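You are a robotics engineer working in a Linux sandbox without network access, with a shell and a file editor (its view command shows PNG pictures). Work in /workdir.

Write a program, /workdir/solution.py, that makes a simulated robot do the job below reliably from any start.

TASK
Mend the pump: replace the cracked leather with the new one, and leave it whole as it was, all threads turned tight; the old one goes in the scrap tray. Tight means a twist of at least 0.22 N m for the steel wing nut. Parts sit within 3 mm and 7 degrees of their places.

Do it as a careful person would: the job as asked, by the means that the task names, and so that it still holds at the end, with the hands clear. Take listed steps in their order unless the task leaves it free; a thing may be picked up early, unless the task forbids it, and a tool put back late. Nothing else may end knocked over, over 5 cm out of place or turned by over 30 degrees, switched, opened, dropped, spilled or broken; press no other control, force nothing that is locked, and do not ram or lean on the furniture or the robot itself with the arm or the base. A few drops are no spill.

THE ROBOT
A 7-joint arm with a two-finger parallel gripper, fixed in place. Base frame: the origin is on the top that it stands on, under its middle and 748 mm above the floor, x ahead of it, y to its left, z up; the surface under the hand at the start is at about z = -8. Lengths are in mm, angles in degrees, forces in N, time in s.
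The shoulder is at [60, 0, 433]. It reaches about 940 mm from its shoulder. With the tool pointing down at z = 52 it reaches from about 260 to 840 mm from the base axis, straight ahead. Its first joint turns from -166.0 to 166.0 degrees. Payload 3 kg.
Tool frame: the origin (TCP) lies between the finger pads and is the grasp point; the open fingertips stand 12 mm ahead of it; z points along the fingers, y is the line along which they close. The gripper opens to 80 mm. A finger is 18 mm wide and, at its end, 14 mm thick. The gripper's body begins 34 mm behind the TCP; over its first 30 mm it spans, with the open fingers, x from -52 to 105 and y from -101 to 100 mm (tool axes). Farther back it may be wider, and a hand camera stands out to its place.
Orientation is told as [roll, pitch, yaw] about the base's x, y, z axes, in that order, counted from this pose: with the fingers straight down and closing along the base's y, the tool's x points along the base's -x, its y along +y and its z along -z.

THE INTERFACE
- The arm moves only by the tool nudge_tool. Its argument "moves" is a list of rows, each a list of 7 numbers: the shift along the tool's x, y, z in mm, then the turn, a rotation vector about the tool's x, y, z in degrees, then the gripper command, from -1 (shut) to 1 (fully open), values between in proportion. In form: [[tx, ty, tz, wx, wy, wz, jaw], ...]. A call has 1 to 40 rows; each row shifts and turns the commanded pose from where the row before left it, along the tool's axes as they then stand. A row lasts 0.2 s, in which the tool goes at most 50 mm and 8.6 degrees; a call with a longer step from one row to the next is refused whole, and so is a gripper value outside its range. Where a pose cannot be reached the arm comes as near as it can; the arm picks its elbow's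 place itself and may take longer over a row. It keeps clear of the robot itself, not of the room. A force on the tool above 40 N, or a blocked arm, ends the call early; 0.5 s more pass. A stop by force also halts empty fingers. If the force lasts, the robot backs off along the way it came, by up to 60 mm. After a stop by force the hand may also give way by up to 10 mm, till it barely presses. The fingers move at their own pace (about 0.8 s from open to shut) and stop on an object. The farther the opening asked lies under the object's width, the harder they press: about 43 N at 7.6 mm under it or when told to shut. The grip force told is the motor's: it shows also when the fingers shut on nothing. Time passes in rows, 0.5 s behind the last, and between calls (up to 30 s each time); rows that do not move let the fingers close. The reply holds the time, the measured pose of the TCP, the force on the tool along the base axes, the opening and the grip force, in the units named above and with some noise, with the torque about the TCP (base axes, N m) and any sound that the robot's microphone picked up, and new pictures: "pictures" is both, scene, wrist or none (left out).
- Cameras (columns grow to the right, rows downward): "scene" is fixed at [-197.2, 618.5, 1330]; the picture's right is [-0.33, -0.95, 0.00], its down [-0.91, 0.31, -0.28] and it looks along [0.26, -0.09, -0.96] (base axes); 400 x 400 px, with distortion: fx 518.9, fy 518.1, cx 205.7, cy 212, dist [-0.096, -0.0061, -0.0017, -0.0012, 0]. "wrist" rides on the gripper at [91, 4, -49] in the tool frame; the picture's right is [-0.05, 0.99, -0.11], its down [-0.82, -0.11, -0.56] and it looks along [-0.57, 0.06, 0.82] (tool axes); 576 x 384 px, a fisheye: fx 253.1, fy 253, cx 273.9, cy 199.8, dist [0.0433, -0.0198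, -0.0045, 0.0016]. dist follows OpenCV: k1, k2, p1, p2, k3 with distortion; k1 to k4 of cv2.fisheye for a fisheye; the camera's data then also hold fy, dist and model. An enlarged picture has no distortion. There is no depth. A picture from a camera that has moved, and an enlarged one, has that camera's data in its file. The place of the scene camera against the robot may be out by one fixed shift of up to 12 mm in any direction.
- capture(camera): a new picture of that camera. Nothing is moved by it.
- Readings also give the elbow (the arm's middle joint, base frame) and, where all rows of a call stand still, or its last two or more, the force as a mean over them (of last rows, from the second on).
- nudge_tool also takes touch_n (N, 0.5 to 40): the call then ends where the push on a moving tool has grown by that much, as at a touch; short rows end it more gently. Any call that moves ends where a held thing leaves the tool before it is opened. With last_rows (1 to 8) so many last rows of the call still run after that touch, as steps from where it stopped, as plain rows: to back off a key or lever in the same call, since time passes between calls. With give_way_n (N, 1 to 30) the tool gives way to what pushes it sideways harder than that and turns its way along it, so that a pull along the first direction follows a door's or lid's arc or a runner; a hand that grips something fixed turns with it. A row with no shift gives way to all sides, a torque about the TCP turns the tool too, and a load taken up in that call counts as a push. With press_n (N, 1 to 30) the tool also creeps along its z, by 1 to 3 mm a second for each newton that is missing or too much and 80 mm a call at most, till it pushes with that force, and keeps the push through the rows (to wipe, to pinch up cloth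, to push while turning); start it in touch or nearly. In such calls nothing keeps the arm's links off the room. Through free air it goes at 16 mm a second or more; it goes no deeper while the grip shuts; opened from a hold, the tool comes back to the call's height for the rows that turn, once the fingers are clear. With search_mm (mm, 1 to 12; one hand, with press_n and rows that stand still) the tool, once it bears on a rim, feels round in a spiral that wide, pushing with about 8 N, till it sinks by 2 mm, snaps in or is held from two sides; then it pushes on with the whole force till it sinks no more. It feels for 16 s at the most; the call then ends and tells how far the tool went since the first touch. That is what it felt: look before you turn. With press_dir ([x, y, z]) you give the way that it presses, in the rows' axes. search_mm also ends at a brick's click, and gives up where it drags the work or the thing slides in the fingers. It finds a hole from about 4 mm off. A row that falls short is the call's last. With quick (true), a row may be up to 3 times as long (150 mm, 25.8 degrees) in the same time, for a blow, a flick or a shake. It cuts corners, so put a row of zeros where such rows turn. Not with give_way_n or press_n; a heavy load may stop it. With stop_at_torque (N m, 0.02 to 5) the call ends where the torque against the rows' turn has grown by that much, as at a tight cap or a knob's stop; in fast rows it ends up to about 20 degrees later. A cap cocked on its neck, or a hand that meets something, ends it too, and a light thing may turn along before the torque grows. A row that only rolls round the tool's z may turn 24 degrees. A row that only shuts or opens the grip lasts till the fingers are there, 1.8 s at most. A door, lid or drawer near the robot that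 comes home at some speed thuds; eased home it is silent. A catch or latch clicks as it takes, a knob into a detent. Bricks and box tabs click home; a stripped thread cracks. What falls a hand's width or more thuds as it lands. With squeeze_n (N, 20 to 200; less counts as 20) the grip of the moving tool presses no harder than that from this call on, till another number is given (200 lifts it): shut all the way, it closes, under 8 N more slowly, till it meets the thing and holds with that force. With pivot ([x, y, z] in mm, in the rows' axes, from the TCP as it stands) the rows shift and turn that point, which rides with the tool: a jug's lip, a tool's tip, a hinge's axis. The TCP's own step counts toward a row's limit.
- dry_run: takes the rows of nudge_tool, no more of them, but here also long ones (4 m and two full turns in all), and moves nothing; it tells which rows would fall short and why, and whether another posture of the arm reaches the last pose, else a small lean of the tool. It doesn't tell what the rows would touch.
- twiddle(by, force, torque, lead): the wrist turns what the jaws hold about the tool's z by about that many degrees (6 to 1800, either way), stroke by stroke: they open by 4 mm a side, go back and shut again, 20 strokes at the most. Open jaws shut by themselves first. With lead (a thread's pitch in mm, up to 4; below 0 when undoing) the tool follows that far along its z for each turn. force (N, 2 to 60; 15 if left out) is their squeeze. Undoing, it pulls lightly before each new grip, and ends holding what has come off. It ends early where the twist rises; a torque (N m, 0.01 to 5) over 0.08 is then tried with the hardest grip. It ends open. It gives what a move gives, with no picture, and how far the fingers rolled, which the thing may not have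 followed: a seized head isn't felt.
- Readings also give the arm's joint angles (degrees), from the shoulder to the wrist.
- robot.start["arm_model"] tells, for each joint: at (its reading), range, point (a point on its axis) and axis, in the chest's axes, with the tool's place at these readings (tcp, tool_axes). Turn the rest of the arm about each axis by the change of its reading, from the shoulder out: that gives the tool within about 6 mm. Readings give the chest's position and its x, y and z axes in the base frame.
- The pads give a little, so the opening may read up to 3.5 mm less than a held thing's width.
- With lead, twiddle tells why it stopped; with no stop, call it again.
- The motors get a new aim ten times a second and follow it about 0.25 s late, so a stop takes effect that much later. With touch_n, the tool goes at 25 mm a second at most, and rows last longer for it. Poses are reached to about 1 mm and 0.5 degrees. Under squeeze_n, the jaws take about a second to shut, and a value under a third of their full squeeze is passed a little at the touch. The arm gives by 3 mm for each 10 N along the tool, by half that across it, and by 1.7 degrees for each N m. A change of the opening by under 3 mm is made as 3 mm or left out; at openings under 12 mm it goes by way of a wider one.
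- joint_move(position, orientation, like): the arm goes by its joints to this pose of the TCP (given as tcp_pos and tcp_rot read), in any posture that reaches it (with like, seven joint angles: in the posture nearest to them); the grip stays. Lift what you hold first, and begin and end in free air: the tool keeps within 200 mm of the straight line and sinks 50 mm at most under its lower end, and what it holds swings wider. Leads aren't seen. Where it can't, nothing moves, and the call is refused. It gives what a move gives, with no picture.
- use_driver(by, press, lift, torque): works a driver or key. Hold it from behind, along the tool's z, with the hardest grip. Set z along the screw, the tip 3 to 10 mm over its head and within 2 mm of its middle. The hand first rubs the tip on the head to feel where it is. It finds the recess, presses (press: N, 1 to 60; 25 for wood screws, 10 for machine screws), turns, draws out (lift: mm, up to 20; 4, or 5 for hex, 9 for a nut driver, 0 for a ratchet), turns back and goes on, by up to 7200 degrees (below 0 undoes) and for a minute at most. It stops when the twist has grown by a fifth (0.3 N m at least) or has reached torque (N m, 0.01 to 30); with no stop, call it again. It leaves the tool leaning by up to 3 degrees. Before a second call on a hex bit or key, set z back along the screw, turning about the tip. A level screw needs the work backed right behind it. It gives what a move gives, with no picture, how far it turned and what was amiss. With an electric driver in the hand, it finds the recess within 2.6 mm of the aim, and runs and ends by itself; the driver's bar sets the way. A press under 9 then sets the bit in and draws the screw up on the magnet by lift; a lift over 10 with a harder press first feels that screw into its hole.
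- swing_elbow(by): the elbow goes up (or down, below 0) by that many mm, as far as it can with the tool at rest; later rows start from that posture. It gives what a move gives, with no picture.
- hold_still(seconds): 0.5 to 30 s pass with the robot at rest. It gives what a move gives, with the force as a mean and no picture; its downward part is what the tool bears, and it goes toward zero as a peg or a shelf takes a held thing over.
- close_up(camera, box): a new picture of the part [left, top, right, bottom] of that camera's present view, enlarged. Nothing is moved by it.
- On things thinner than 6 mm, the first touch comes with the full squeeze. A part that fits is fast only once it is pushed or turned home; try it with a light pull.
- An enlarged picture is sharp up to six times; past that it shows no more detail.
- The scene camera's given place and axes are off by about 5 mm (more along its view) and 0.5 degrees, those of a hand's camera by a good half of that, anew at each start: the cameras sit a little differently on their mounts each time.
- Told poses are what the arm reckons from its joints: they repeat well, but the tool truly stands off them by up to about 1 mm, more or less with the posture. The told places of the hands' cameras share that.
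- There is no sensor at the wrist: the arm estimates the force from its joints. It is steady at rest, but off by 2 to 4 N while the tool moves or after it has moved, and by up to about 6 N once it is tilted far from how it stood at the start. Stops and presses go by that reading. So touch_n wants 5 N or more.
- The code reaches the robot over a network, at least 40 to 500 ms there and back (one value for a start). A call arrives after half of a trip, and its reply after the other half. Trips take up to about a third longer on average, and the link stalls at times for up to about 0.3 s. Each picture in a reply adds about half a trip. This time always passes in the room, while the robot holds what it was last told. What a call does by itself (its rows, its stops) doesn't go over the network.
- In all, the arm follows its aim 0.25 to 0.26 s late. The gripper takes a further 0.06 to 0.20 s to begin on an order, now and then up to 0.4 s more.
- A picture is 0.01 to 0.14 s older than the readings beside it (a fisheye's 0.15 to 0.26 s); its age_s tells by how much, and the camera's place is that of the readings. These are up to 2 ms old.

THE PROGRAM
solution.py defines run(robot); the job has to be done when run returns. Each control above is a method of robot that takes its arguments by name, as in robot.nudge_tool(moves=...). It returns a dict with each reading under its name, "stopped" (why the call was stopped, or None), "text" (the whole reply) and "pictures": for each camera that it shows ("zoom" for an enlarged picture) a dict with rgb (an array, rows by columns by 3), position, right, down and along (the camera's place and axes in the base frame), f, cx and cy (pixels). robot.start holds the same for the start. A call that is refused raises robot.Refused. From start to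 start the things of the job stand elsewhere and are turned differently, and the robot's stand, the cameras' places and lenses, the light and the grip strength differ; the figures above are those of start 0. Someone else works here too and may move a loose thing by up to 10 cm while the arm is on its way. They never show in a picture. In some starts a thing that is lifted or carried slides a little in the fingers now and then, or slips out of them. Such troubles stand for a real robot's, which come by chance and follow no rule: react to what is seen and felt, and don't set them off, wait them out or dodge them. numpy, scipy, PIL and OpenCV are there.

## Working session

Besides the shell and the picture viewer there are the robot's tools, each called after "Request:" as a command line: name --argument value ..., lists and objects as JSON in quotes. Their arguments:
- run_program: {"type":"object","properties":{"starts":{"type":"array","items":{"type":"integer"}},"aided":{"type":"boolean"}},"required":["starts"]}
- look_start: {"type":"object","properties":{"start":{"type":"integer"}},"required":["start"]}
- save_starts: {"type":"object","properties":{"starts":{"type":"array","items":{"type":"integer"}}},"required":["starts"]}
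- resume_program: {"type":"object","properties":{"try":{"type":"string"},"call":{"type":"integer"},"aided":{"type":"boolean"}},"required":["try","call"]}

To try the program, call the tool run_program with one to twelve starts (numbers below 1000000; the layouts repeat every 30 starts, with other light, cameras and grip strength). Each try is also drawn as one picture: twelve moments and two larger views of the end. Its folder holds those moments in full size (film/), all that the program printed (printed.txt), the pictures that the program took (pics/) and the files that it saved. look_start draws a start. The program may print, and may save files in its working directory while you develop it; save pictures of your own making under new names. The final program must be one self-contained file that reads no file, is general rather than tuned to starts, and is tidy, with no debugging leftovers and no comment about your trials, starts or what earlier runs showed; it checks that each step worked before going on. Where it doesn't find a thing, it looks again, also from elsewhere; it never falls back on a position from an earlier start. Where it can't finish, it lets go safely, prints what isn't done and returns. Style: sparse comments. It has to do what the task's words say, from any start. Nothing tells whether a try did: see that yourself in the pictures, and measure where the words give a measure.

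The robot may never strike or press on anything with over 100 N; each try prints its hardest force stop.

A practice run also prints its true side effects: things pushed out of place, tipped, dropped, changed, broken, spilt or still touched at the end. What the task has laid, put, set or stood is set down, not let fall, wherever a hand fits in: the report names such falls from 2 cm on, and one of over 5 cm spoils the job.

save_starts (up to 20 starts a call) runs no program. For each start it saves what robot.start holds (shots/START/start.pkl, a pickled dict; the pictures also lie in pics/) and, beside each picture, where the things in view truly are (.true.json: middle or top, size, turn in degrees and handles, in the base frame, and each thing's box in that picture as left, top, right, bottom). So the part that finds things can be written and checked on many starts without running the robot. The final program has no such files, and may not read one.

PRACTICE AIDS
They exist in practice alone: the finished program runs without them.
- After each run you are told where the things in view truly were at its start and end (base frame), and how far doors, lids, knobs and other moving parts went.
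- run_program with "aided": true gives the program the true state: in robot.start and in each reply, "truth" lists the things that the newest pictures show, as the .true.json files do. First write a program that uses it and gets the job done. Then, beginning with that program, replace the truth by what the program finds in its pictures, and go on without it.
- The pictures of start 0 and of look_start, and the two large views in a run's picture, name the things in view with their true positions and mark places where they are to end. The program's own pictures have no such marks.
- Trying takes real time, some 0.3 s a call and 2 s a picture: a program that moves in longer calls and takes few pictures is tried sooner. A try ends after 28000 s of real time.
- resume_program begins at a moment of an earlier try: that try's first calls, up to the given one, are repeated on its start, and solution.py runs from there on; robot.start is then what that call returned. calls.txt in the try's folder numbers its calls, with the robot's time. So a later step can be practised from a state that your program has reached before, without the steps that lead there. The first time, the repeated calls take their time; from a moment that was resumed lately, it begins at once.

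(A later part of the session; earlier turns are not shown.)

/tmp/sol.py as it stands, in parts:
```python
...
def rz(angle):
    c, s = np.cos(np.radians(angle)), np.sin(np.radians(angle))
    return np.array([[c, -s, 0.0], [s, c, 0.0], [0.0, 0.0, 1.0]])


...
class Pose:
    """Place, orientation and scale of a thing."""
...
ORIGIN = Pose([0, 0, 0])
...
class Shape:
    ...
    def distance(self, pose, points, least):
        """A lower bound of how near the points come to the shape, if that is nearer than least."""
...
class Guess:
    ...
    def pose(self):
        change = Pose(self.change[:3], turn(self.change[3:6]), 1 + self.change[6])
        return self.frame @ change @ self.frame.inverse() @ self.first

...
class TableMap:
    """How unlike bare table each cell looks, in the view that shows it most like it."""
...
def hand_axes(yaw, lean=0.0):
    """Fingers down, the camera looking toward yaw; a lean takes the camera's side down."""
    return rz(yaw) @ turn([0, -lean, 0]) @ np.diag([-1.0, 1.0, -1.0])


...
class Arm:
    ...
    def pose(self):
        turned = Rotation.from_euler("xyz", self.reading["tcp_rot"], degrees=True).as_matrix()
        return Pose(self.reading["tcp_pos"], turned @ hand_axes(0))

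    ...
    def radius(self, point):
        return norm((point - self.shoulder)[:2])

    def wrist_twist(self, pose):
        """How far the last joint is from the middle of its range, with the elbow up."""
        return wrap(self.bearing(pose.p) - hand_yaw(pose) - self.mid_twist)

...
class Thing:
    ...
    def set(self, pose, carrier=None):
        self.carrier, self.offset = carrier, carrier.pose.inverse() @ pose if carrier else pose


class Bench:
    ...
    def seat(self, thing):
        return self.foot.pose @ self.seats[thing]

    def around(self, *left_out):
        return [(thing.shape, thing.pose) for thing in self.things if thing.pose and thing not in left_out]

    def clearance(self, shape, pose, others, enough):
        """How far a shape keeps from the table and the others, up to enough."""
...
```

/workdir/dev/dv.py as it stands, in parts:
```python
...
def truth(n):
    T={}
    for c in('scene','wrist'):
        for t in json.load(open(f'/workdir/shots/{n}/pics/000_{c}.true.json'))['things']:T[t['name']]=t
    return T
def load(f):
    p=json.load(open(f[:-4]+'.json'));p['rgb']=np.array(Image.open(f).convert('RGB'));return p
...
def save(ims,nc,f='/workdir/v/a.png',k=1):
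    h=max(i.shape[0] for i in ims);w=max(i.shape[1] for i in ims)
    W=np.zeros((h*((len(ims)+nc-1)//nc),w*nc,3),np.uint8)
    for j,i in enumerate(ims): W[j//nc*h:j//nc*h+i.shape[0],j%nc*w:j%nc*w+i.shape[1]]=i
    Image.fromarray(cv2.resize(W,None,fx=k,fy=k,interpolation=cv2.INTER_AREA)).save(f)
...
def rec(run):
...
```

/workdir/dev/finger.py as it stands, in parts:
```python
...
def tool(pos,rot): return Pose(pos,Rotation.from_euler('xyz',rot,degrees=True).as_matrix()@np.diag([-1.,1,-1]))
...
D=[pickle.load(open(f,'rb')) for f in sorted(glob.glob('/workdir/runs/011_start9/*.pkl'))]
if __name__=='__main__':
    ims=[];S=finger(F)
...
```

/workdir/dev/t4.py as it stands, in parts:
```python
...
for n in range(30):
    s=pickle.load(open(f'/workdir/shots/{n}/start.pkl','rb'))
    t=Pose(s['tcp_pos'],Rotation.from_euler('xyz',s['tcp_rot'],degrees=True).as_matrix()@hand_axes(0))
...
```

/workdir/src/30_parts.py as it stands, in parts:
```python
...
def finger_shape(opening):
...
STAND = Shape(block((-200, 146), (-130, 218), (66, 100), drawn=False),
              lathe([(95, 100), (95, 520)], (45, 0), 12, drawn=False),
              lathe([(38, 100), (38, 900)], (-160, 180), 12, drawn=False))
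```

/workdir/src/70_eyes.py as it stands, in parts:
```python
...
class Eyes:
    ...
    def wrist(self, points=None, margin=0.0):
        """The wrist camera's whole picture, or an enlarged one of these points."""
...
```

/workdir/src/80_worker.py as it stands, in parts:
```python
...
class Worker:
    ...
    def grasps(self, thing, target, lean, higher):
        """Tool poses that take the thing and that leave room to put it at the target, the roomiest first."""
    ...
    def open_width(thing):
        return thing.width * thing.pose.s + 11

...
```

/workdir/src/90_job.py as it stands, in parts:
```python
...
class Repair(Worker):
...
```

```bash
cd /workdir && cat dev/spy.py dev/dv.py dev/show.py lg.sh build.sh dev/ed.py
```

```text
import pickle,time,traceback
np.set_printoptions(precision=1,suppress=True,linewidth=200)
LOG=open('log.txt','w');REC=[];DEPTH=[0]
def L(*a): print(' '*DEPTH[0]+' '.join(str(x) for x in a),file=LOG);LOG.flush()
class Spy:
    def __init__(s,r): s.r=r;s.start=r.start;s.Refused=r.Refused;s.n=0;s.truth=r.start.get('truth') or [];s.t0=time.time();s.clock=0
    def __getattr__(s,name):
        f=getattr(s.r,name)
        def call(**k):
            s.n+=1
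            try:r=f(**k)
            except s.Refused as e: L('#',s.n,name,'REFUSED',str(e)[:200]);raise
            for p in (r.get('pictures') or {}).values():p['n']=s.n;s.truth=r.get('truth') or []
            if 'tcp_pos' in r:
                s.clock=r['clock']
                ex=['touch' if "row's line" in l else l[:220] for l in r['text'].split('\n') if not l.startswith(('clock','tcp_','force:','wrist_torque','opening','grip_force','joint angles','elbow','chest','joints allow','stops so far','mean force'))]
                L('#',s.n,name[:5],len(k.get('moves',[])),{a:b for a,b in k.items() if a not in('moves','position','orientation','like')} or '','t',r['clock'],r['tcp_pos'],r['tcp_rot'],'F',r['force'],'Tz',r['wrist_torque'][2],'o',r['opening'],'g',r['grip_force'],*ex)
            elif name=='dry_run' and 'short' in r['text']:L('#',s.n,'dry',r['text'][:150].replace('\n',' '))
            return r
        return call
NAMES={id(FOOT):'hand pump foot',id(PUMP):'hand pump foot',id(BARREL):'brass pump barrel',id(HEAD):'blue pump head',id(NUT):'steel wing nut',id(LEATHER):'leather',id(TRAY):'scrap',id(LEAFLET):'leaflet'}
SH={id(v):k for k,v in list(globals().items()) if isinstance(v,Shape)}
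def err(shape,pose):
    m=pose((FOOT if shape is PUMP else shape).middle)
    c=[t for t in SPY.truth if NAMES.get(id(shape),'scrap') in t['name']]
    if not c:return 'at %s yaw %.0f'%(m,pose.yaw)
    t=min(c,key=lambda t:norm(m-t.get('centre',t.get('top'))))
    return 'err %s yaw %.1f tilt %.1f/%s'%(m-t.get('centre',t.get('top')),wrap(pose.yaw-t['yaw'],180 if shape in(NUT,TRAY) else 360),pose.tilt,t.get('tilt'))
P3=lambda p:p and (p.p,p.R,p.s)
_locate=locate
def locate(views,shape,poses,shifts,slack,spread,others=(),frame=None,**k):
    t=time.process_time();g=_locate(views,shape,poses,shifts,slack,spread,others,frame,**k)
    L('LOC',len(REC),SH.get(id(shape),'TRAY'),'held %s'%frame.inverse()(g.pose.p) if frame else 'moved %s'%(g.pose.p-poses[0].p),[v.data.get('n') for v in views],'sup %.2f'%g.support,err(shape,g.pose),'cpu %.1f'%(time.process_time()-t))
    REC.append(dict(views=[({a:b for a,b in v.data.items() if a!='rgb'},P3(v.camera),P3(v.tool)) for v in views],o=JOB.arm.opening,shape=SH.get(id(shape),'TRAY'),poses=[P3(p) for p in poses],shifts=shifts.astype(np.float32),slack=slack,spread=spread,others=[(SH.get(id(s),'TRAY'),P3(p)) for s,p in others],frame=P3(frame),pose=P3(g.pose),support=g.support,truth=SPY.truth))
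    return g
def traced(cls,name):
    f=cls.__dict__[name]
    def g(self,*a,**k):
        L('>',name,*[x.name if isinstance(x,Thing) else round(x,1) for x in a if isinstance(x,(Thing,int,float))]);DEPTH[0]+=1
        try:
            r=f(self,*a,**k)
            if isinstance(r,(bool,float,tuple,np.bool_)):L('=',r)
            return r
        except Trouble as e:
            if not hasattr(e,'told'):e.told=1;L('!!',type(e).__name__,*[getattr(x,'name',x) for x in e.args])
            raise
        finally:DEPTH[0]-=1
    setattr(cls,name,g)
for c in(Worker,Repair):
    for n,f in list(c.__dict__.items()):
        if type(f).__name__=='function' and n not in('__init__','clear_height','route','can_go','go','look','hover','tool_for','feel_load','grasps','spot','confirm','stroke'):traced(c,n)
_init=Worker.__init__
def init(self,robot):
    global JOB
    JOB=self;_init(self,robot)
Worker.__init__=init
_run=run
def run(robot):
    global SPY
    SPY=Spy(robot)
    try:_run(SPY)
    except Exception:
        L(traceback.format_exc());print(traceback.format_exc()[-150:])
    L('END real %.0f cpu %.0f clock %.0f calls %d'%(time.time()-SPY.t0,time.process_time(),SPY.clock,SPY.n))
    pickle.dump(REC,open('rec.pkl','wb'))
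import sys,json,glob,pickle,time,os
for f in sorted(glob.glob('/workdir/src/*.py')): exec(compile(open(f).read(),f,'exec'))
from PIL import Image
np.set_printoptions(precision=2,suppress=True,linewidth=160)
def truth(n):
    T={}
    for c in('scene','wrist'):
        for t in json.load(open(f'/workdir/shots/{n}/pics/000_{c}.true.json'))['things']:T[t['name']]=t
    return T
def load(f):
    p=json.load(open(f[:-4]+'.json'));p['rgb']=np.array(Image.open(f).convert('RGB'));return p
def draw(v,items,k=1,text=None,most=100000):
    im=cv2.resize(v.rgb,None,fx=k,fy=k,interpolation=cv2.INTER_CUBIC);im=(255*(im/255)**0.8).astype(np.uint8)
    for i,(s,p) in enumerate(items):
        idx,px,n=v.outline(s,p,items[:i]+items[i+1:],most)
        for q in px[v.shows(px)]: cv2.circle(im,tuple(np.round(((q+.5)*k-.5)*16).astype(int).tolist()),10,(0,255,0),-1,cv2.LINE_AA,4)
    if text is not None:cv2.putText(im,str(text),(4,20),0,.6,(255,0,0),2)
    return im
def save(ims,nc,f='/workdir/v/a.png',k=1):
    h=max(i.shape[0] for i in ims);w=max(i.shape[1] for i in ims)
    W=np.zeros((h*((len(ims)+nc-1)//nc),w*nc,3),np.uint8)
    for j,i in enumerate(ims): W[j//nc*h:j//nc*h+i.shape[0],j%nc*w:j%nc*w+i.shape[1]]=i
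    Image.fromarray(cv2.resize(W,None,fx=k,fy=k,interpolation=cv2.INTER_AREA)).save(f)
def survey(f):
    d=pickle.load(open(f,'rb'));V=[]
    for pic,p,R in d['w']:
        v=View(pic,Pose(*d['m']));v.tool=Pose(p,R);v.blockers=[(HAND,v.tool),(finger_shape(d['o']),v.tool)];V.append(v)
    return V,Pose(*d['pump']),View(d['scene'])

def rec(run):
    R=pickle.load(open(f'/workdir/runs/{run}/rec.pkl','rb'));P=lambda t:t and Pose(*t)
    def get(i):
        x=dict(R[i]);V=[]
        for d,cam,tool in x['views']:
            f=picfile(run,d['n'])
            v=View(dict(d,rgb=np.array(Image.open(f).convert('RGB'))));v.camera=P(cam);v.tool=P(tool)
            if tool:v.blockers=[(HAND,v.tool),(finger_shape(x['o']),v.tool)]
            V.append(v)
        x.update(views=V,name=x['shape'],shape=globals()[x['shape']],poses=[P(p) for p in x['poses']],others=[(globals()[s],P(p)) for s,p in x['others']],frame=P(x['frame']),pose=P(x['pose']))
        return type('R',(),x)
    return R,get

def picfile(run,n):
    C=[int(l.split()[0]) for l in open(f'/workdir/runs/{run}/calls.txt') if 'capture' in l or 'close_up' in l]
    F=sorted([f for f in glob.glob(f'/workdir/runs/{run}/pics/*.png') if '/000_' not in f],key=lambda f:int(os.path.basename(f).split('_')[0]))
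    return F[C.index(n)]
from dv import *
ims=[]
for a in sys.argv[1:]:
    run,I=a.split(':');R,get=rec(run)
    for i in I.split(','):
        x=get(int(i.split('.')[0]));v=x.views[int(i.split('.')[1]) if '.' in i else -1]
        ims.append(draw(v,[(x.shape,x.pose)]+[o for o in x.others if 0],text='%s %s %.2f'%(run,i,x.support)) if 0 else None)
        v.blockers=v.blockers+x.others
        ims[-1]=draw(v,[(x.shape,x.pose)],text='%s %s %.2f'%(run,i,x.support))
save(ims,3,k=.75)
#!/bin/bash
# lg.sh RUN FROM_PATTERN [N] [filter]
sed -n "/$2/,\$p" /workdir/runs/$1/log.txt | grep -E "${4:-.}" | head -${3:-60} | sed -E "s/^ +//; s/nudge //; s/, /,/g; s/'//g; s/ cpu [0-9.]+//; s/(\.[0-9]{2})[0-9]+/\1/g; s/ +/ /g; s/; the commanded pose is now the measured one//; s/the torque grew by the amount asked/TORQUE/" | cut -c1-${5:-190}
#!/bin/bash
cd /workdir; cat src/*.py "$@" > /tmp/sol.py && python3 -m py_compile /tmp/sol.py && cp /tmp/sol.py solution.py && (cd /tmp && python3 -c "import sol" ) && wc solution.py
def sub(f,a,b):
    f='/workdir/src/'+f;t=open(f).read();assert t.count(a)==1,(f,a,t.count(a));open(f,'w').write(t.replace(a,b))
def cut(f,a,b,new):
    f='/workdir/src/'+f;t=open(f).read();assert t.count(a)==1,(f,a,t.count(a));i=t.index(a);j=t.index(b,i+1) if b else len(t);open(f,'w').write(t[:i]+new+t[j:])
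```

```bash
cd /workdir && ./lg.sh 023_start0 "fit_part" 70 . 200; echo ------; ./lg.sh 023_start10 "fit_part" 70 . 200
```

```text
> fit_part new leather 9.8
> rise
# 292 10 t 557.6 [125.1,636.7,303.4] [-0.1,0.2,133.5] F [-0.7,0.8,0.0] Tz 0.06 o 27.8 g 0.0
> inspect new leather
> visit 250
# 294 26 t 564.1 [278.4,155.8,128.6] [-0.2,-25.3,163.5] F [-1.5,0.7,-0.5] Tz 0.09 o 27.8 g 0.1
LOC 34 LEATHER moved [ 2. -0.6 -0. ] [295] sup 0.80 err [1.1 0. 0.8] yaw -4.9 tilt 0.0/0
= True
> plan_grasp new leather
> take new leather
> plan_grasp new leather
# 296 dry would fall short: row 14 (row 14: the arm would meet the robots body; short by 13.0 mm and 0.0 degrees; no clear posture reaches the last pose from h
# 297 dry would fall short: row 14 (row 14: the arm would meet the robots body; short by 15.0 mm and 0.0 degrees; no clear posture reaches the last pose from h
# 298 dry would fall short: row 14 (row 14: the arm would meet the robots body; short by 17.0 mm and 0.0 degrees; no clear posture reaches the last pose from h
# 299 dry would fall short: row 14 (row 14: the arm would meet the robots body; short by 18.0 mm and 0.0 degrees; no clear posture reaches the last pose from h
# 301 1 t 568.1 [278.5,155.9,128.6] [-0.2,-25.4,163.5] F [-1.4,0.8,-0.4] Tz 0.09 o 27.8 g 0.0
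# 302 15 t 572.1 [197.7,182.8,60.1] [0.0,-30.3,-179.1] F [-1.0,1.4,-0.6] Tz 0.22 o 27.8 g 0.0
LOC 35 LEATHER moved [ 0.7 0.1 -0. ] [303] sup 0.79 err [1.8 0.2 0.8] yaw 1.1 tilt 0.0/0
# 304 1 t 573.9 [199.0,183.8,59.4] [0.0,-30.2,-179.1] F [-1.7,1.1,-1.4] Tz 0.18 o 27.8 g 0.0
# 305 1 {touch_n: 8} t 576.7 [176.9,183.4,21.5] [0.0,-30.2,-179.0] F [-0.4,1.6,-1.2] Tz 0.28 o 27.8 g 0.1
# 306 1 {squeeze_n: 60} t 578.2 [176.8,183.4,21.5] [0.1,-30.2,-178.5] F [-0.1,1.3,-0.9] Tz 0.22 o 13.7 g 43.4
# 307 4 t 579.9 [195.9,183.9,56.4] [0.1,-30.2,-178.5] F [-0.8,0.6,-1.6] Tz 0.09 o 13.7 g 43.4
> park 110
!! Trouble there is no room for the new leather
Traceback (most recent call last):
File "solution.py",line 1322,in run
try:_run(SPY)
~~~~^^^^^
File "solution.py",line 1259,in run
Repair(robot).mend()
~~~~~~~~~~~~~~~~~~^^
File "solution.py",line 1302,in g
r=f(self,*a,**k)
File "solution.py",line 1249,in mend
self.fit_part(bench.new,SOCKET_TOP - LEATHER_SEAT)
~~~~~~~~~~~~~^^^^^^^^^^^^^^^^^^^^^^^^^^^^^^^^^^^^^^
File "solution.py",line 1302,in g
r=f(self,*a,**k)
File "solution.py",line 1232,in fit_part
self.park(110)
~~~~~~~~~^^^^^
File "solution.py",line 1302,in g
r=f(self,*a,**k)
File "solution.py",line 1053,in park
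raise Trouble(f"there is no room for the {self.load.name}")
<run_path>.Trouble: there is no room for the new leather
END real 593 clock 580 calls 307
------
> fit_part new leather 9.8
> rise
# 292 9 t 479.8 [401.5,540.7,306.9] [0.0,-0.2,89.3] F [1.1,1.7,-0.3] Tz -0.03 o 28.3 g 0.1
> inspect new leather
> visit 250
# 294 19 t 485.0 [81.2,274.3,162.3] [-0.2,-5.3,-150.6] F [0.7,1.1,-0.2] Tz 0.07 o 28.3 g 0.0
LOC 34 LEATHER moved [ 0.4 -1.5 -0. ] [295] sup 0.75 err [1.4 0.3 2.2] yaw 1.2 tilt 0.0/0
= True
> plan_grasp new leather
> take new leather
> plan_grasp new leather
# 296 dry would fall short: row 16 (row 16: the arm would meet the robots body; short by 7.0 mm and 0.0 degrees; no clear posture reaches the last pose from he
# 297 dry would fall short: row 17 (row 17: the arm would meet the robots body; short by 8.0 mm and 0.0 degrees; no clear posture reaches the last pose from he
# 298 dry would fall short: row 16 (row 16: the arm would meet the robots body; short by 10.0 mm and 0.0 degrees; no clear posture reaches the last pose from h
# 299 dry would fall short: row 18 (row 18: the arm would meet the robots body; short by 11.0 mm and 0.0 degrees; no clear posture reaches the last pose from h
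!! Trouble the hand cannot get at the new leather
Traceback (most recent call last):
File "solution.py",line 1322,in run
try:_run(SPY)
~~~~^^^^^
File "solution.py",line 1259,in run
Repair(robot).mend()
~~~~~~~~~~~~~~~~~~^^
File "solution.py",line 1302,in g
r=f(self,*a,**k)
File "solution.py",line 1249,in mend
self.fit_part(bench.new,SOCKET_TOP - LEATHER_SEAT)
~~~~~~~~~~~~~^^^^^^^^^^^^^^^^^^^^^^^^^^^^^^^^^^^^^^
File "solution.py",line 1302,in g
r=f(self,*a,**k)
File "solution.py",line 1228,in fit_part
self.take(thing,grasp)
~~~~~~~~~^^^^^^^^^^^^^^
File "solution.py",line 1302,in g
r=f(self,*a,**k)
File "solution.py",line 971,in take
raise Trouble(f"the hand cannot get at the {thing.name}")
<run_path>.Trouble: the hand cannot get at the new leather
END real 539 clock 485 calls 299
```

```bash
cd /workdir && grep -h "LOC.*LEATHER" runs/023_start{0,4,9,10}/log.txt | cut -c1-150; grep -n -i leather -A8 shots/4/pics/000_scene.true.json | tr -d ' \n' | cut -c1-900; cd dev && python3 show.py 023_start0:34,35 023_start10:34
```

```text
  LOC 2 LEATHER moved [  41.1 -521.3   -0.1] [5, 8, 11, 14] sup 0.47 err [-0.9  0.7  0.8] yaw -4.9 tilt 0.0/0 cpu 2.7
   LOC 30 LEATHER moved [0.4 0.3 0. ] [278] sup 0.74 err [0.3 0.3 0.9] yaw 0.3 tilt 0.0/0 cpu 0.1
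   LOC 32 LEATHER held [-0.   0.  21.4] [286] sup 0.31 err [ 0.6 -0.   1.5] yaw -0.6 tilt 0.2/0 cpu 0.1
   LOC 33 LEATHER held [-7.4 -0.3 24.3] [286] sup 0.42 err [-2.8  4.1 -1.7] yaw -1.2 tilt 11.8/0 cpu 0.1
   LOC 34 LEATHER moved [ 2.  -0.6 -0. ] [295] sup 0.80 err [1.1 0.  0.8] yaw -4.9 tilt 0.0/0 cpu 0.1
   LOC 35 LEATHER moved [ 0.7  0.1 -0. ] [303] sup 0.79 err [1.8 0.2 0.8] yaw 1.1 tilt 0.0/0 cpu 0.1
  LOC 2 LEATHER moved [-330.4  419.2   -0.1] [5, 8, 11, 14] sup 0.45 err [1.6 0.2 1.2] yaw -0.6 tilt 0.1/0 cpu 2.6
   LOC 42 LEATHER moved [-0.8 -0.  -0. ] [379] sup 0.83 err [-0.7  0.4  0.6] yaw 0.6 tilt 0.1/0 cpu 0.0
   LOC 44 LEATHER held [-0.  -0.  22.8] [387] sup 0.36 err [0.6 0.7 0.3] yaw -0.4 tilt 0.1/0 cpu 0.1
   LOC 45 LEATHER held [-6.  -0.  24.6] [387] sup 0.51 err [ 4.2  0.2 -1.7] yaw -1.0 tilt 11.8/0 cpu 0.1
   LOC 46 LEATHER moved [-1.2 -0.   0. ] [396] sup 0.76 err [0.4 0.2 1.2] yaw -0.6 tilt 0.1/0 cpu 0.1
   LOC 47 LEATHER moved [-0.4  1.5  0. ] [400] sup 0.79 err [0.  1.7 1.2] yaw -0.6 tilt 0.1/0 cpu 0.0
    LOC 49 LEATHER held [-0.   0.  23.3] [408] sup 0.41 err [ 0.7  0.4 -0.2] yaw -0.4 tilt 0.2/0 cpu 0.1
    LOC 50 LEATHER held [-5.3  0.2 24.8] [408] sup 0.47 err [-2.3  1.3 -1.9] yaw -1.0 tilt 11.5/0 cpu 0.1
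  LOC 2 LEATHER moved [-332.7  465.7   -0.2] [5, 8, 11, 14] sup 0.49 err [ 0.3 -0.3  0.5] yaw -1.9 tilt 0.0/0 cpu 2.5
   LOC 30 LEATHER moved [-0.4  0.2 -0. ] [278] sup 0.79 err [-0.1  0.4  0.5] yaw 0.2 tilt 0.0/0 cpu 0.1
  LOC 2 LEATHER moved [ -5.  -12.2   0.2] [5, 8, 11, 14] sup 0.52 err [1.  1.8 2.2] yaw 1.2 tilt 0.0/0 cpu 2.4
   LOC 30 LEATHER moved [-0.2  0.5  0. ] [278] sup 0.73 err [-0.5  1.   0.8] yaw 0.4 tilt 0.0/0 cpu 0.1
   LOC 32 LEATHER held [-0.  -0.  22.7] [286] sup 0.40 err [-0.   0.8  0.5] yaw -0.6 tilt 0.2/0 cpu 0.1
   LOC 33 LEATHER held [-5.4 -0.1 24.1] [286] sup 0.40 err [ 0.1  3.9 -1.1] yaw -1.3 tilt 12.3/0 cpu 0.1
   LOC 34 LEATHER moved [ 0.4 -1.5 -0. ] [295] sup 0.75 err [1.4 0.3 2.2] yaw 1.2 tilt 0.0/0 cpu 0.1
1:{"time_s":0.0,"things":[{"name":"handpumpfoot","centre":[389.0,-276.0,70.0],"size":[183.0,150.0,149.0],"yaw":129.0,"tilt":0,"foot_top_z":[-5.0,145.0],"box":[193,160,281,250]},{"name":"newleather","centre":[228.0,-21.0,15.0],"size":[51.0,51.0,22.0],"yaw":130.0,"tilt":0,"foot_top_z":[4.0,27.0],"box":[302,303,327,328]},{"name":"brasspumpbarrel","centre":[400.0,-267.0,81.0],"size":[51.0,51.0,81.0],"yaw":129.0,"tilt":0,"foot_top_z":[40.0,121.0],"box":[226,195,243,210]},{"name":"bluepumphead","centre":[414.0,-255.0,147.0],"size":[150.0,92.0,79.0],"yaw":129.0,"tilt":0,"foot_top_z":[107.0,186.0],"box":[209,153,275,222]},{"name":"steelwingnut","centre":[437.0,-312.0,143.0],"size":[43.0,18.0,22.0],"yaw":129.0,"tilt":0,"foot_top_z":[132.0,154.0],"box":[217,153,231,170]},{"name":"steelwingnut","centre":[362.0,-221.0,143.0],"size":[43.0,18.0,22.0],"yaw":129.0,"tilt":0,"foot_top_z":[132.0,154.0],"bo
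```

View /workdir/v/a.png

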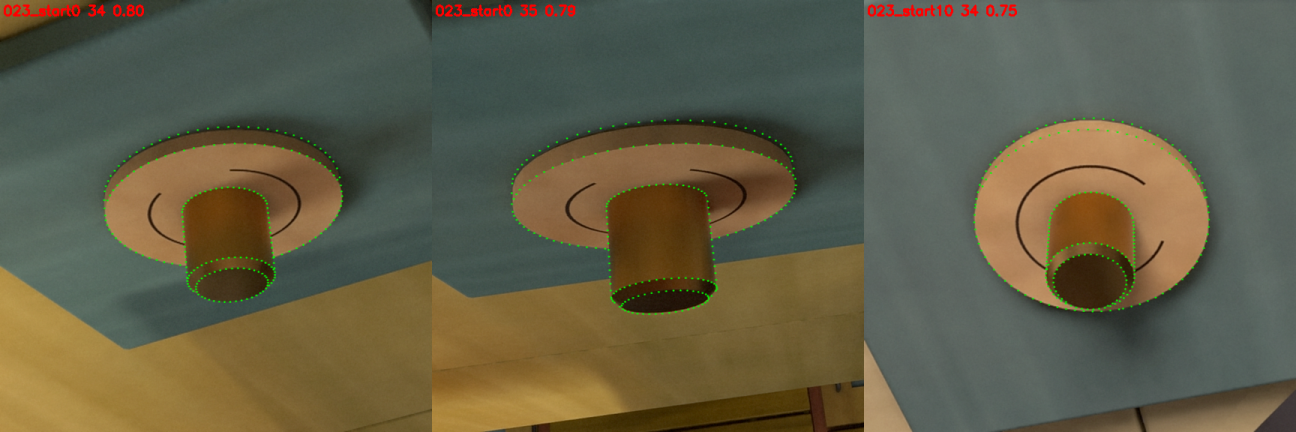

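```bash
cd /workdir/dev && python3 show.py 023_start4:49,44 023_start0:32 023_start10:32 023_start4:42 023_start0:30
```

```text
(no output)
```

View /workdir/v/a.png

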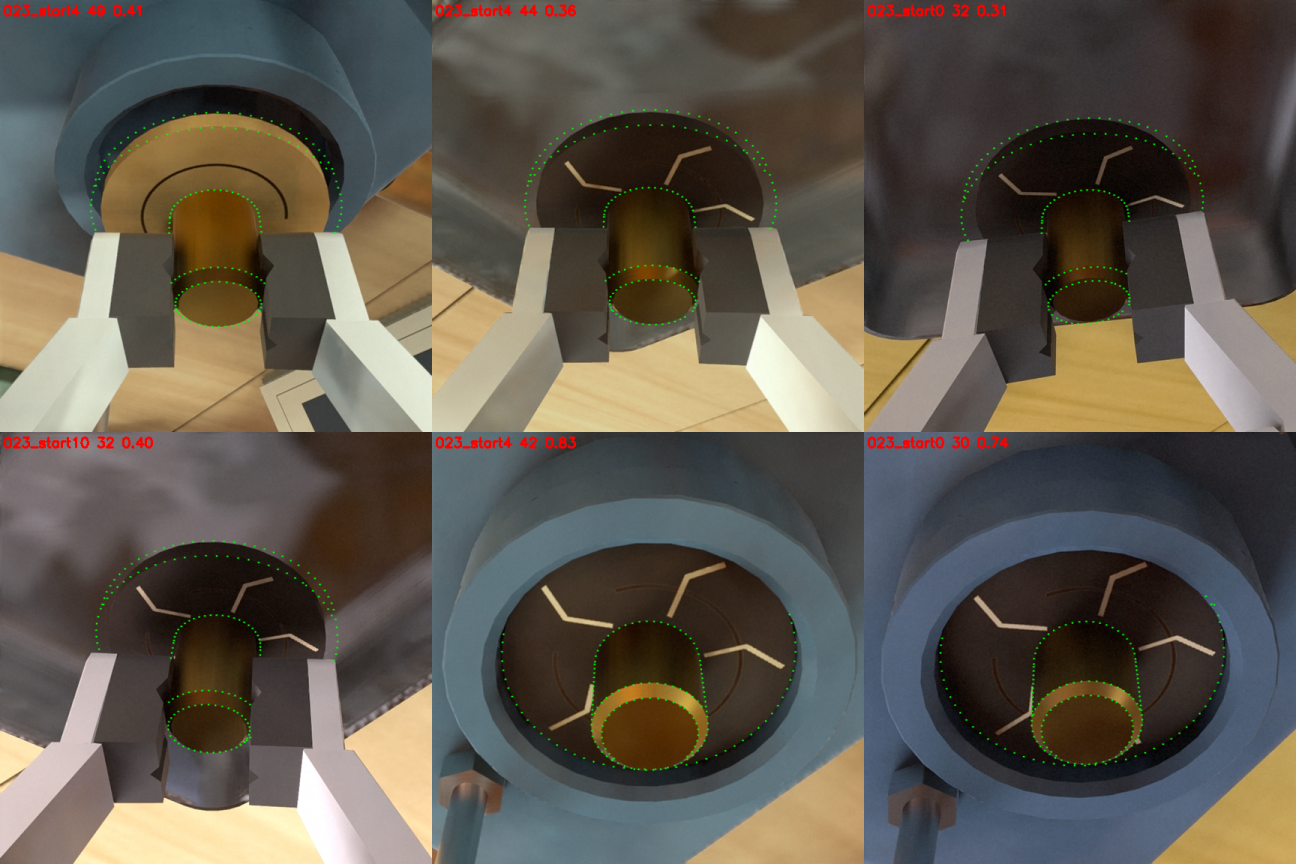

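```bash
cd /workdir && ls shots | tr '\n' ' ' && cat > dev/off.py <<'E'
from dv import *
class Fake:
    Refused=KeyError
    def __init__(s,n): s.start=pickle.load(open(f'/workdir/shots/{n}/start.pkl','rb'))
    def dry_run(s,moves): return {'text':''}
def world(n):
    J=Repair(Fake(n));T=truth(n);b=J.bench
    br=T['brass pump barrel'];f=T['hand pump foot'];s=f['size'][0]/180;z=f['foot_top_z'][0]
    b.foot.set(Pose([*br['centre'][:2],z],rz(f['yaw']),s))
    l=T['new leather'];b.new.set(Pose([*l['centre'][:2],l['foot_top_z'][0]],rz(l['yaw']),s))
    return J,T
if __name__=='__main__':
    for n in range(30):
        try:J,T=world(n)
        except Exception as e: print(n,repr(e));continue
        b=J.bench;t=b.new;out=[]
        fingers=finger_shape(round(J.open_width(t)))
        for lean in (0,12,22,30):
            best=None
            for a in range(0,360,6):
                R=hand_axes(a,lean);tool=Pose(t.pose([0,0,t.pinch-lean/25])-6*R[:,2],R)
                if abs(J.arm.wrist_twist(tool))>155:continue
                c=(b.clearance(J.wrist,tool,[(STAND,ORIGIN)],30) if 0 else STAND.distance(ORIGIN,tool(J.wrist.probes),30),b.clearance(J.wrist,tool,b.around(t),25),b.clearance(fingers,tool,b.around(t),8),a)
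                if best is None or c[0]>best[0]:best=c
            out.append('%d: st %.0f body %.0f tip %.0f a%d'%(lean,*best))
        print(n,t.pose.p,'r%.0f'%J.arm.radius(t.pose.p),'direct',len(J.grasps(t,b.seat(t),0,0)),' | '.join(out))
E
cd dev && python3 off.py
```

```text
0 1 10 1001 1016 11 12 13 14 15 16 17 18 19 2 20 21 22 23 24 25 26 27 28 29 3 30 4 41 5 56 6 60 7 71 8 86 9 0 [172. 183.   1.] r215 direct 0 0: st -11 body 25 tip 8 a174 | 12: st -9 body 25 tip 8 a246 | 22: st -2 body 25 tip 8 a252 | 30: st 6 body 8 tip 8 a180
1 [-11. 255.   4.] r265 direct 0 0: st -10 body 25 tip 8 a258 | 12: st -3 body 25 tip 8 a270 | 22: st 8 body 25 tip 8 a270 | 30: st 17 body 14 tip 8 a270
2 [222. 132.   9.] r209 direct 0 0: st 24 body 25 tip 8 a180 | 12: st 30 body 25 tip 8 a162 | 22: st 30 body 25 tip 8 a156 | 30: st 30 body 15 tip 8 a156
3 [-74. 302.   1.] r330 direct 4 0: st 30 body 25 tip 8 a264 | 12: st 30 body 25 tip 8 a246 | 22: st 30 body 25 tip 8 a240 | 30: st 30 body 14 tip 8 a240
4 [228. -21.   4.] r169 direct 1 0: st 30 body 25 tip 8 a180 | 12: st 30 body 25 tip 8 a156 | 22: st 30 body 25 tip 8 a156 | 30: st 30 body 14 tip 8 a150
5 [ 68. 276.   9.] r276 direct 0 0: st 6 body 25 tip 8 a270 | 12: st 18 body 25 tip 8 a270 | 22: st 29 body 25 tip 8 a270 | 30: st 30 body 13 tip 8 a252
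6 [300. -29.   4.] r242 direct 11 0: st 30 body 25 tip 8 a6 | 12: st 30 body 25 tip 8 a36 | 22: st 30 body 25 tip 8 a42 | 30: st 30 body 10 tip 8 a72
7 [187. 251.   1.] r281 direct 5 0: st 13 body 25 tip 8 a180 | 12: st 16 body 25 tip 8 a174 | 22: st 21 body 25 tip 8 a210 | 30: st 30 body 17 tip 8 a204
8 [251. -19.   2.] r192 direct 14 0: st 30 body 25 tip 8 a156 | 12: st 30 body 25 tip 8 a138 | 22: st 30 body 25 tip 8 a138 | 30: st 30 body 13 tip 8 a132
9 [ -58. -284.    0.] r307 direct 18 0: st 30 body 25 tip 8 a0 | 12: st 30 body 25 tip 8 a0 | 22: st 30 body 25 tip 8 a0 | 30: st 30 body 18 tip 8 a0
10 [ 29. 236.   4.] r238 direct 0 0: st -13 body 25 tip 8 a90 | 12: st -13 body 25 tip 8 a174 | 22: st -11 body 25 tip 8 a270 | 30: st -2 body 13 tip 8 a270
11 [175. 107.   2.] r157 direct 0 0: st -14 body 25 tip 8 a78 | 12: st -11 body 25 tip 8 a180 | 22: st -0 body 25 tip 8 a180 | 30: st 9 body 14 tip 8 a180
12 [-75. 274.   6.] r305 direct 5 0: st 4 body 25 tip 8 a270 | 12: st 16 body 25 tip 8 a270 | 22: st 27 body 25 tip 8 a270 | 30: st 30 body 13 tip 8 a258
13 [-49. 272.   1.] r293 direct 2 0: st 2 body 25 tip 8 a270 | 12: st 14 body 25 tip 8 a270 | 22: st 25 body 25 tip 8 a270 | 30: st 30 body 13 tip 8 a258
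14 [-41. 289.   3.] r306 direct 3 0: st 19 body 25 tip 8 a270 | 12: st 30 body 25 tip 8 a270 | 22: st 30 body 25 tip 8 a252 | 30: st 30 body 13 tip 8 a246
15 [-21. 285.   4.] r296 direct 3 0: st 15 body 25 tip 8 a270 | 12: st 27 body 25 tip 8 a270 | 22: st 30 body 25 tip 8 a252 | 30: st 30 body 14 tip 8 a252
16 [-35. 253.   1.] r270 direct 0 0: st -12 body 25 tip 8 a258 | 12: st -5 body 25 tip 8 a270 | 22: st 6 body 25 tip 8 a270 | 30: st 15 body 11 tip 8 a270
17 [216.  56.   9.] r166 direct 1 0: st 18 body 25 tip 8 a180 | 12: st 30 body 25 tip 8 a180 | 22: st 30 body 25 tip 8 a162 | 30: st 30 body 15 tip 8 a156
18 [-20. 262.   4.] r274 direct 0 0: st -7 body 25 tip 8 a258 | 12: st 4 body 25 tip 8 a270 | 22: st 15 body 25 tip 8 a270 | 30: st 24 body 12 tip 8 a270
19 [-74. 257.   1.] r290 direct 0 0: st -9 body 25 tip 8 a258 | 12: st -1 body 25 tip 8 a270 | 22: st 10 body 25 tip 8 a270 | 30: st 19 body 13 tip 8 a270
20 [-10. 243.   7.] r253 direct 0 0: st -10 body 25 tip 8 a264 | 12: st -14 body 25 tip 8 a258 | 22: st -4 body 25 tip 8 a270 | 30: st 5 body 14 tip 8 a270
21 [ 255. -147.    6.] r244 direct 19 0: st 30 body 25 tip 8 a18 | 12: st 30 body 25 tip 8 a108 | 22: st 30 body 25 tip 8 a102 | 30: st 30 body 17 tip 8 a96
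22 [234. -32.   1.] r177 direct 4 0: st 30 body 25 tip 8 a168 | 12: st 30 body 25 tip 8 a156 | 22: st 30 body 25 tip 8 a150 | 30: st 30 body 10 tip 8 a144
23 [-76. 265.   1.] r298 direct 1 0: st -5 body 25 tip 8 a270 | 12: st 7 body 25 tip 8 a270 | 22: st 18 body 25 tip 8 a270 | 30: st 27 body 14 tip 8 a270
24 [-27. 240.   5.] r255 direct 0 0: st -12 body 25 tip 8 a174 | 12: st -15 body 25 tip 8 a174 | 22: st -7 body 25 tip 8 a270 | 30: st 2 body 14 tip 8 a270
25 [ 43. 246.   6.] r247 direct 0 0: st -11 body 25 tip 8 a234 | 12: st -12 body 25 tip 8 a270 | 22: st -1 body 25 tip 8 a270 | 30: st 8 body 15 tip 8 a270
26 [201.  21.   2.] r142 direct 0 0: st 3 body 25 tip 8 a180 | 12: st 15 body 25 tip 8 a180 | 22: st 26 body 25 tip 8 a180 | 30: st 30 body 12 tip 8 a168
27 [172. 160.   4.] r195 direct 0 0: st -10 body 25 tip 8 a150 | 12: st -14 body 25 tip 8 a234 | 22: st -3 body 25 tip 8 a180 | 30: st 6 body 14 tip 8 a180
28 [ 19. 257.   5.] r260 direct 0 0: st -8 body 25 tip 8 a258 | 12: st -1 body 25 tip 8 a270 | 22: st 10 body 25 tip 8 a270 | 30: st 19 body 16 tip 8 a270
29 [-109.  241.    3.] r294 direct 0 0: st -12 body 25 tip 8 a240 | 12: st -13 body 25 tip 8 a180 | 22: st -6 body 25 tip 8 a270 | 30: st 3 body 14 tip 8 a270
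```

```bash
cd /workdir && cat dev/e11.py | tail -50; cut -c1-260 runs/018_start10/printed.txt | head -40; grep -n "dry_run" runs/023_start10/calls.txt | tail -4 | cut -c1-600
```

```text
def run(robot):
    a=Arm(robot);tr=robot.start['truth']
    L=things(tr,'new leather')[0];P=np.array([*L['centre'][:2],L['foot_top_z'][1]-3])
    d=P[:2]-np.clip(P[:2],[-200,-130],[145,215]);h=heading(d);out=rz(h)@[1,0,0]
    az=min(85,a.bearing(P));H=np.array([60,0,330])+rz(az)@[380,0,0]
    a.move(Pose(at_height(a.pose.p,400),a.pose.R),Pose(H,hand_axes(az+60)),Pose(H,hand_axes(h+180)));a.set_jaws(32);log(a,'pre')
    a.reading=robot.swing_elbow(by=300);log(a,'swing');print(a.elbow_swing(a.forward(np.array(a.reading['joint angles']))[0]))
    best=None
    for swing in(0,-50,-100):
        a.set_posture(swing);log(a,'posture')
        for lean in(0,10,15,20,25,30,35):
            R=hand_axes(h+180,lean)
            G=P-[0,0,4]-R[:,2]*6
            way=[Pose(P+out*120+[0,0,100],R),Pose(G-R[:,2]*40,R),Pose(G,R)]
            r=robot.dry_run(moves=a.rows_through(way,1000,90));print(lean,r['text'][:110])
            if 'short' not in r['text']:best=way;break
        if best:break
    for p in way:
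        a.move(p,touch_n=10);log(a,'way');zoom(a,P,60)
    a.set_jaws(0,squeeze_n=25);log(a,'grip');zoom(a,P,40);print(things(a.truth,'new leather'))
    for p in way[1::-1]:
        a.move(p,step=5);log(a,'way');zoom(a,a.pose.p,40);print(things(a.truth,'new leather'))
    a.set_jaws(0,squeeze_n=200);log(a,'grip');zoom(a,a.pose.p,40);print(things(a.truth,'new leather'))
pre t 8.8 p [92.8, 378.5, 329.8] r [-0.1, 0.0, -90.0] F [-0.5, 0.1, -0.4] T [-0.17, -0.04, 0.14] o 32.4 g 0.0 q [109, -22, -26, 156, -14, 45, -175] []
swing t 9.7 p [92.8, 378.5, 329.8] r [-0.1, 0.0, -90.0] F [-0.7, -0.1, -0.5] T [-0.14, -0.06, 0.13] o 32.4 g 0.1 q [109, -22, -26, 156, -14, 45, -175] ['out of reach, approached as far as the arm can: row 1']
-55.496092064644984
posture t 11.2 p [93.2, 378.4, 329.6] r [-0.1, 0.0, -90.0] F [1.3, -0.9, 0.6] T [-0.04, 0.16, 0.17] o 32.4 g 0.0 q [85, -20, 0, 157, 0, 44, -185] []
0 would fall short: row 3 (row 3: the arm would meet the robot's body; short by 35.0 mm and 0.0 degrees; no clea
10 would fall short: row 3 (row 3: the arm would meet the robot's body; short by 30.0 mm and 0.0 degrees; no clea
15 would fall short: row 3 (row 3: the arm would meet the robot's body; short by 26.0 mm and 0.0 degrees; no clea
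20 would fall short: row 3 (row 3: the arm would meet the robot's body; short by 22.0 mm and 0.0 degrees; no clea
25 would fall short: row 3 (row 3: the arm would meet the robot's body; short by 16.0 mm and 0.0 degrees; no clea
30 every row is in reach
way t 21.3 p [28.8, 356.2, 122.2] r [0.3, -29.8, -90.2] F [0.0, 1.0, 0.0] T [-0.07, 0.11, 0.15] o 32.4 g 0.0 q [89, 23, 5, 141, 0, 46, -176] []
way t 26.9 p [28.4, 259.2, 57.8] r [-0.3, -30.0, -90.0] F [0.3, 0.4, 0.0] T [-0.16, 0.11, 0.08] o 32.4 g 0.1 q [89, 29, 5, 154, -1, 27, -175] []
way t 29.4 p [28.7, 239.9, 25.5] r [-0.3, -30.0, -90.0] F [1.0, -0.1, -0.1] T [0.03, 0.18, 0.04] o 32.4 g 0.0 q [89, 36, 5, 154, -2, 20, -174] []
grip t 31.1 p [28.7, 240.0, 25.6] r [-0.3, -30.0, -90.0] F [1.1, -0.3, 0.0] T [0.07, 0.2, 0.03] o 15.1 g 18.1 q [89, 36, 5, 154, -2, 20, -174] []
[{'name': 'new leather', 'centre': [29.0, 236.0, 14.0], 'size': [47.0, 47.0, 21.0], 'yaw': -134.0, 'tilt': 0, 'foot_top_z': [4.0, 25.0]}]
way t 33.6 p [28.5, 258.7, 58.0] r [0.1, -30.1, -89.9] F [0.1, -0.8, -2.0] T [-0.14, -0.03, 0.15] o 14.4 g 32.9 q [90, 29, 5, 154, -1, 27, -175] []
[{'name': 'new leather', 'centre': [29.0, 254.0, 47.0], 'size': [47.0, 47.0, 21.0], 'yaw': -133.0, 'tilt': 0, 'foot_top_z': [36.0, 57.0]}]
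way t 39.4 p [27.9, 356.1, 121.0] r [0.1, -30.1, -89.9] F [0.1, -0.2, -0.6] T [-0.09, 0.06, 0.03] o 14.4 g 33.1 q [89, 23, 5, 141, 0, 46, -176] []
[{'name': 'new leather', 'centre': [28.0, 352.0, 110.0], 'size': [47.0, 47.0, 21.0], 'yaw': -133.0, 'tilt': 0, 'foot_top_z': [99.0, 120.0]}]
grip t 40.5 p [27.9, 356.3, 121.0] r [0.1, -30.1, -89.9] F [0.4, -0.4, -0.6] T [-0.08, 0.08, -0.01] o 14.4 g 32.7 q [89, 23, 5, 141, 0, 46, -176] []
[{'name': 'new leather', 'centre': [28.0, 352.0, 110.0], 'size': [47.0, 47.0, 21.0], 'yaw': -133.0, 'tilt': 0, 'foot_top_z': [99.0, 120.0]}]
296:296 485.7 s dry_run
297:297 485.8 s dry_run
298:298 486.0 s dry_run
299:299 486.1 s dry_run
```

```bash
cd /workdir/dev && cat > t5.py <<'E'
from dv import *
ims=[]
for run in sys.argv[1:]:
    R,get=rec(run);x=get(1);pump=Pose(*R[0]['pose']);T=TableMap(x.views,pump.p)
    im=np.dstack([(T.room>0)*90+(T.room>=35)*60+(T.room>=60)*100]*3).astype(np.uint8)
    im=cv2.resize(im,None,fx=2,fy=2,interpolation=0)
    P=lambda p:(int((p[0]+450)/2.5),int((p[1]+950)/2.5))
    for r in(370,680):cv2.circle(im,P([60,0]),int(r/2.5),(0,150,0))
    seen={}
    for r in R:
        for t in r['truth']:
            if 'centre' in t:seen[t['name']+str([round(c/30) for c in t['centre']])]=t
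    for t in seen.values():
        c=t['centre'];b=cv2.boxPoints((P(c),(t['size'][0]/2.5,t['size'][1]/2.5),t['yaw']));cv2.polylines(im,[b.astype(int)],True,(255,0,0))
    ims.append(im)
save(ims,4,k=.65)
E
python3 t5.py 023_start{0,4,9,10}; python3 show.py 023_start9:31 023_start0:31 023_start4:43 023_start10:31 023_start9:3.0,3.1; cp ../v/a.png ../v/b.png; python3 t5.py 023_start{0,4,9,10}
```

```text
Traceback (most recent call last):
  File "/workdir/dev/t5.py", line 14, in <module>
    c=t['centre'];b=cv2.boxPoints((P(c),(t['size'][0]/2.5,t['size'][1]/2.5),t['yaw']));cv2.polylines(im,[b.astype(int)],True,(255,0,0))
                                         ~^^^^^^^^
KeyError: 'size'
Traceback (most recent call last):
  File "/workdir/dev/t5.py", line 14, in <module>
    c=t['centre'];b=cv2.boxPoints((P(c),(t['size'][0]/2.5,t['size'][1]/2.5),t['yaw']));cv2.polylines(im,[b.astype(int)],True,(255,0,0))
                                         ~^^^^^^^^
KeyError: 'size'
```

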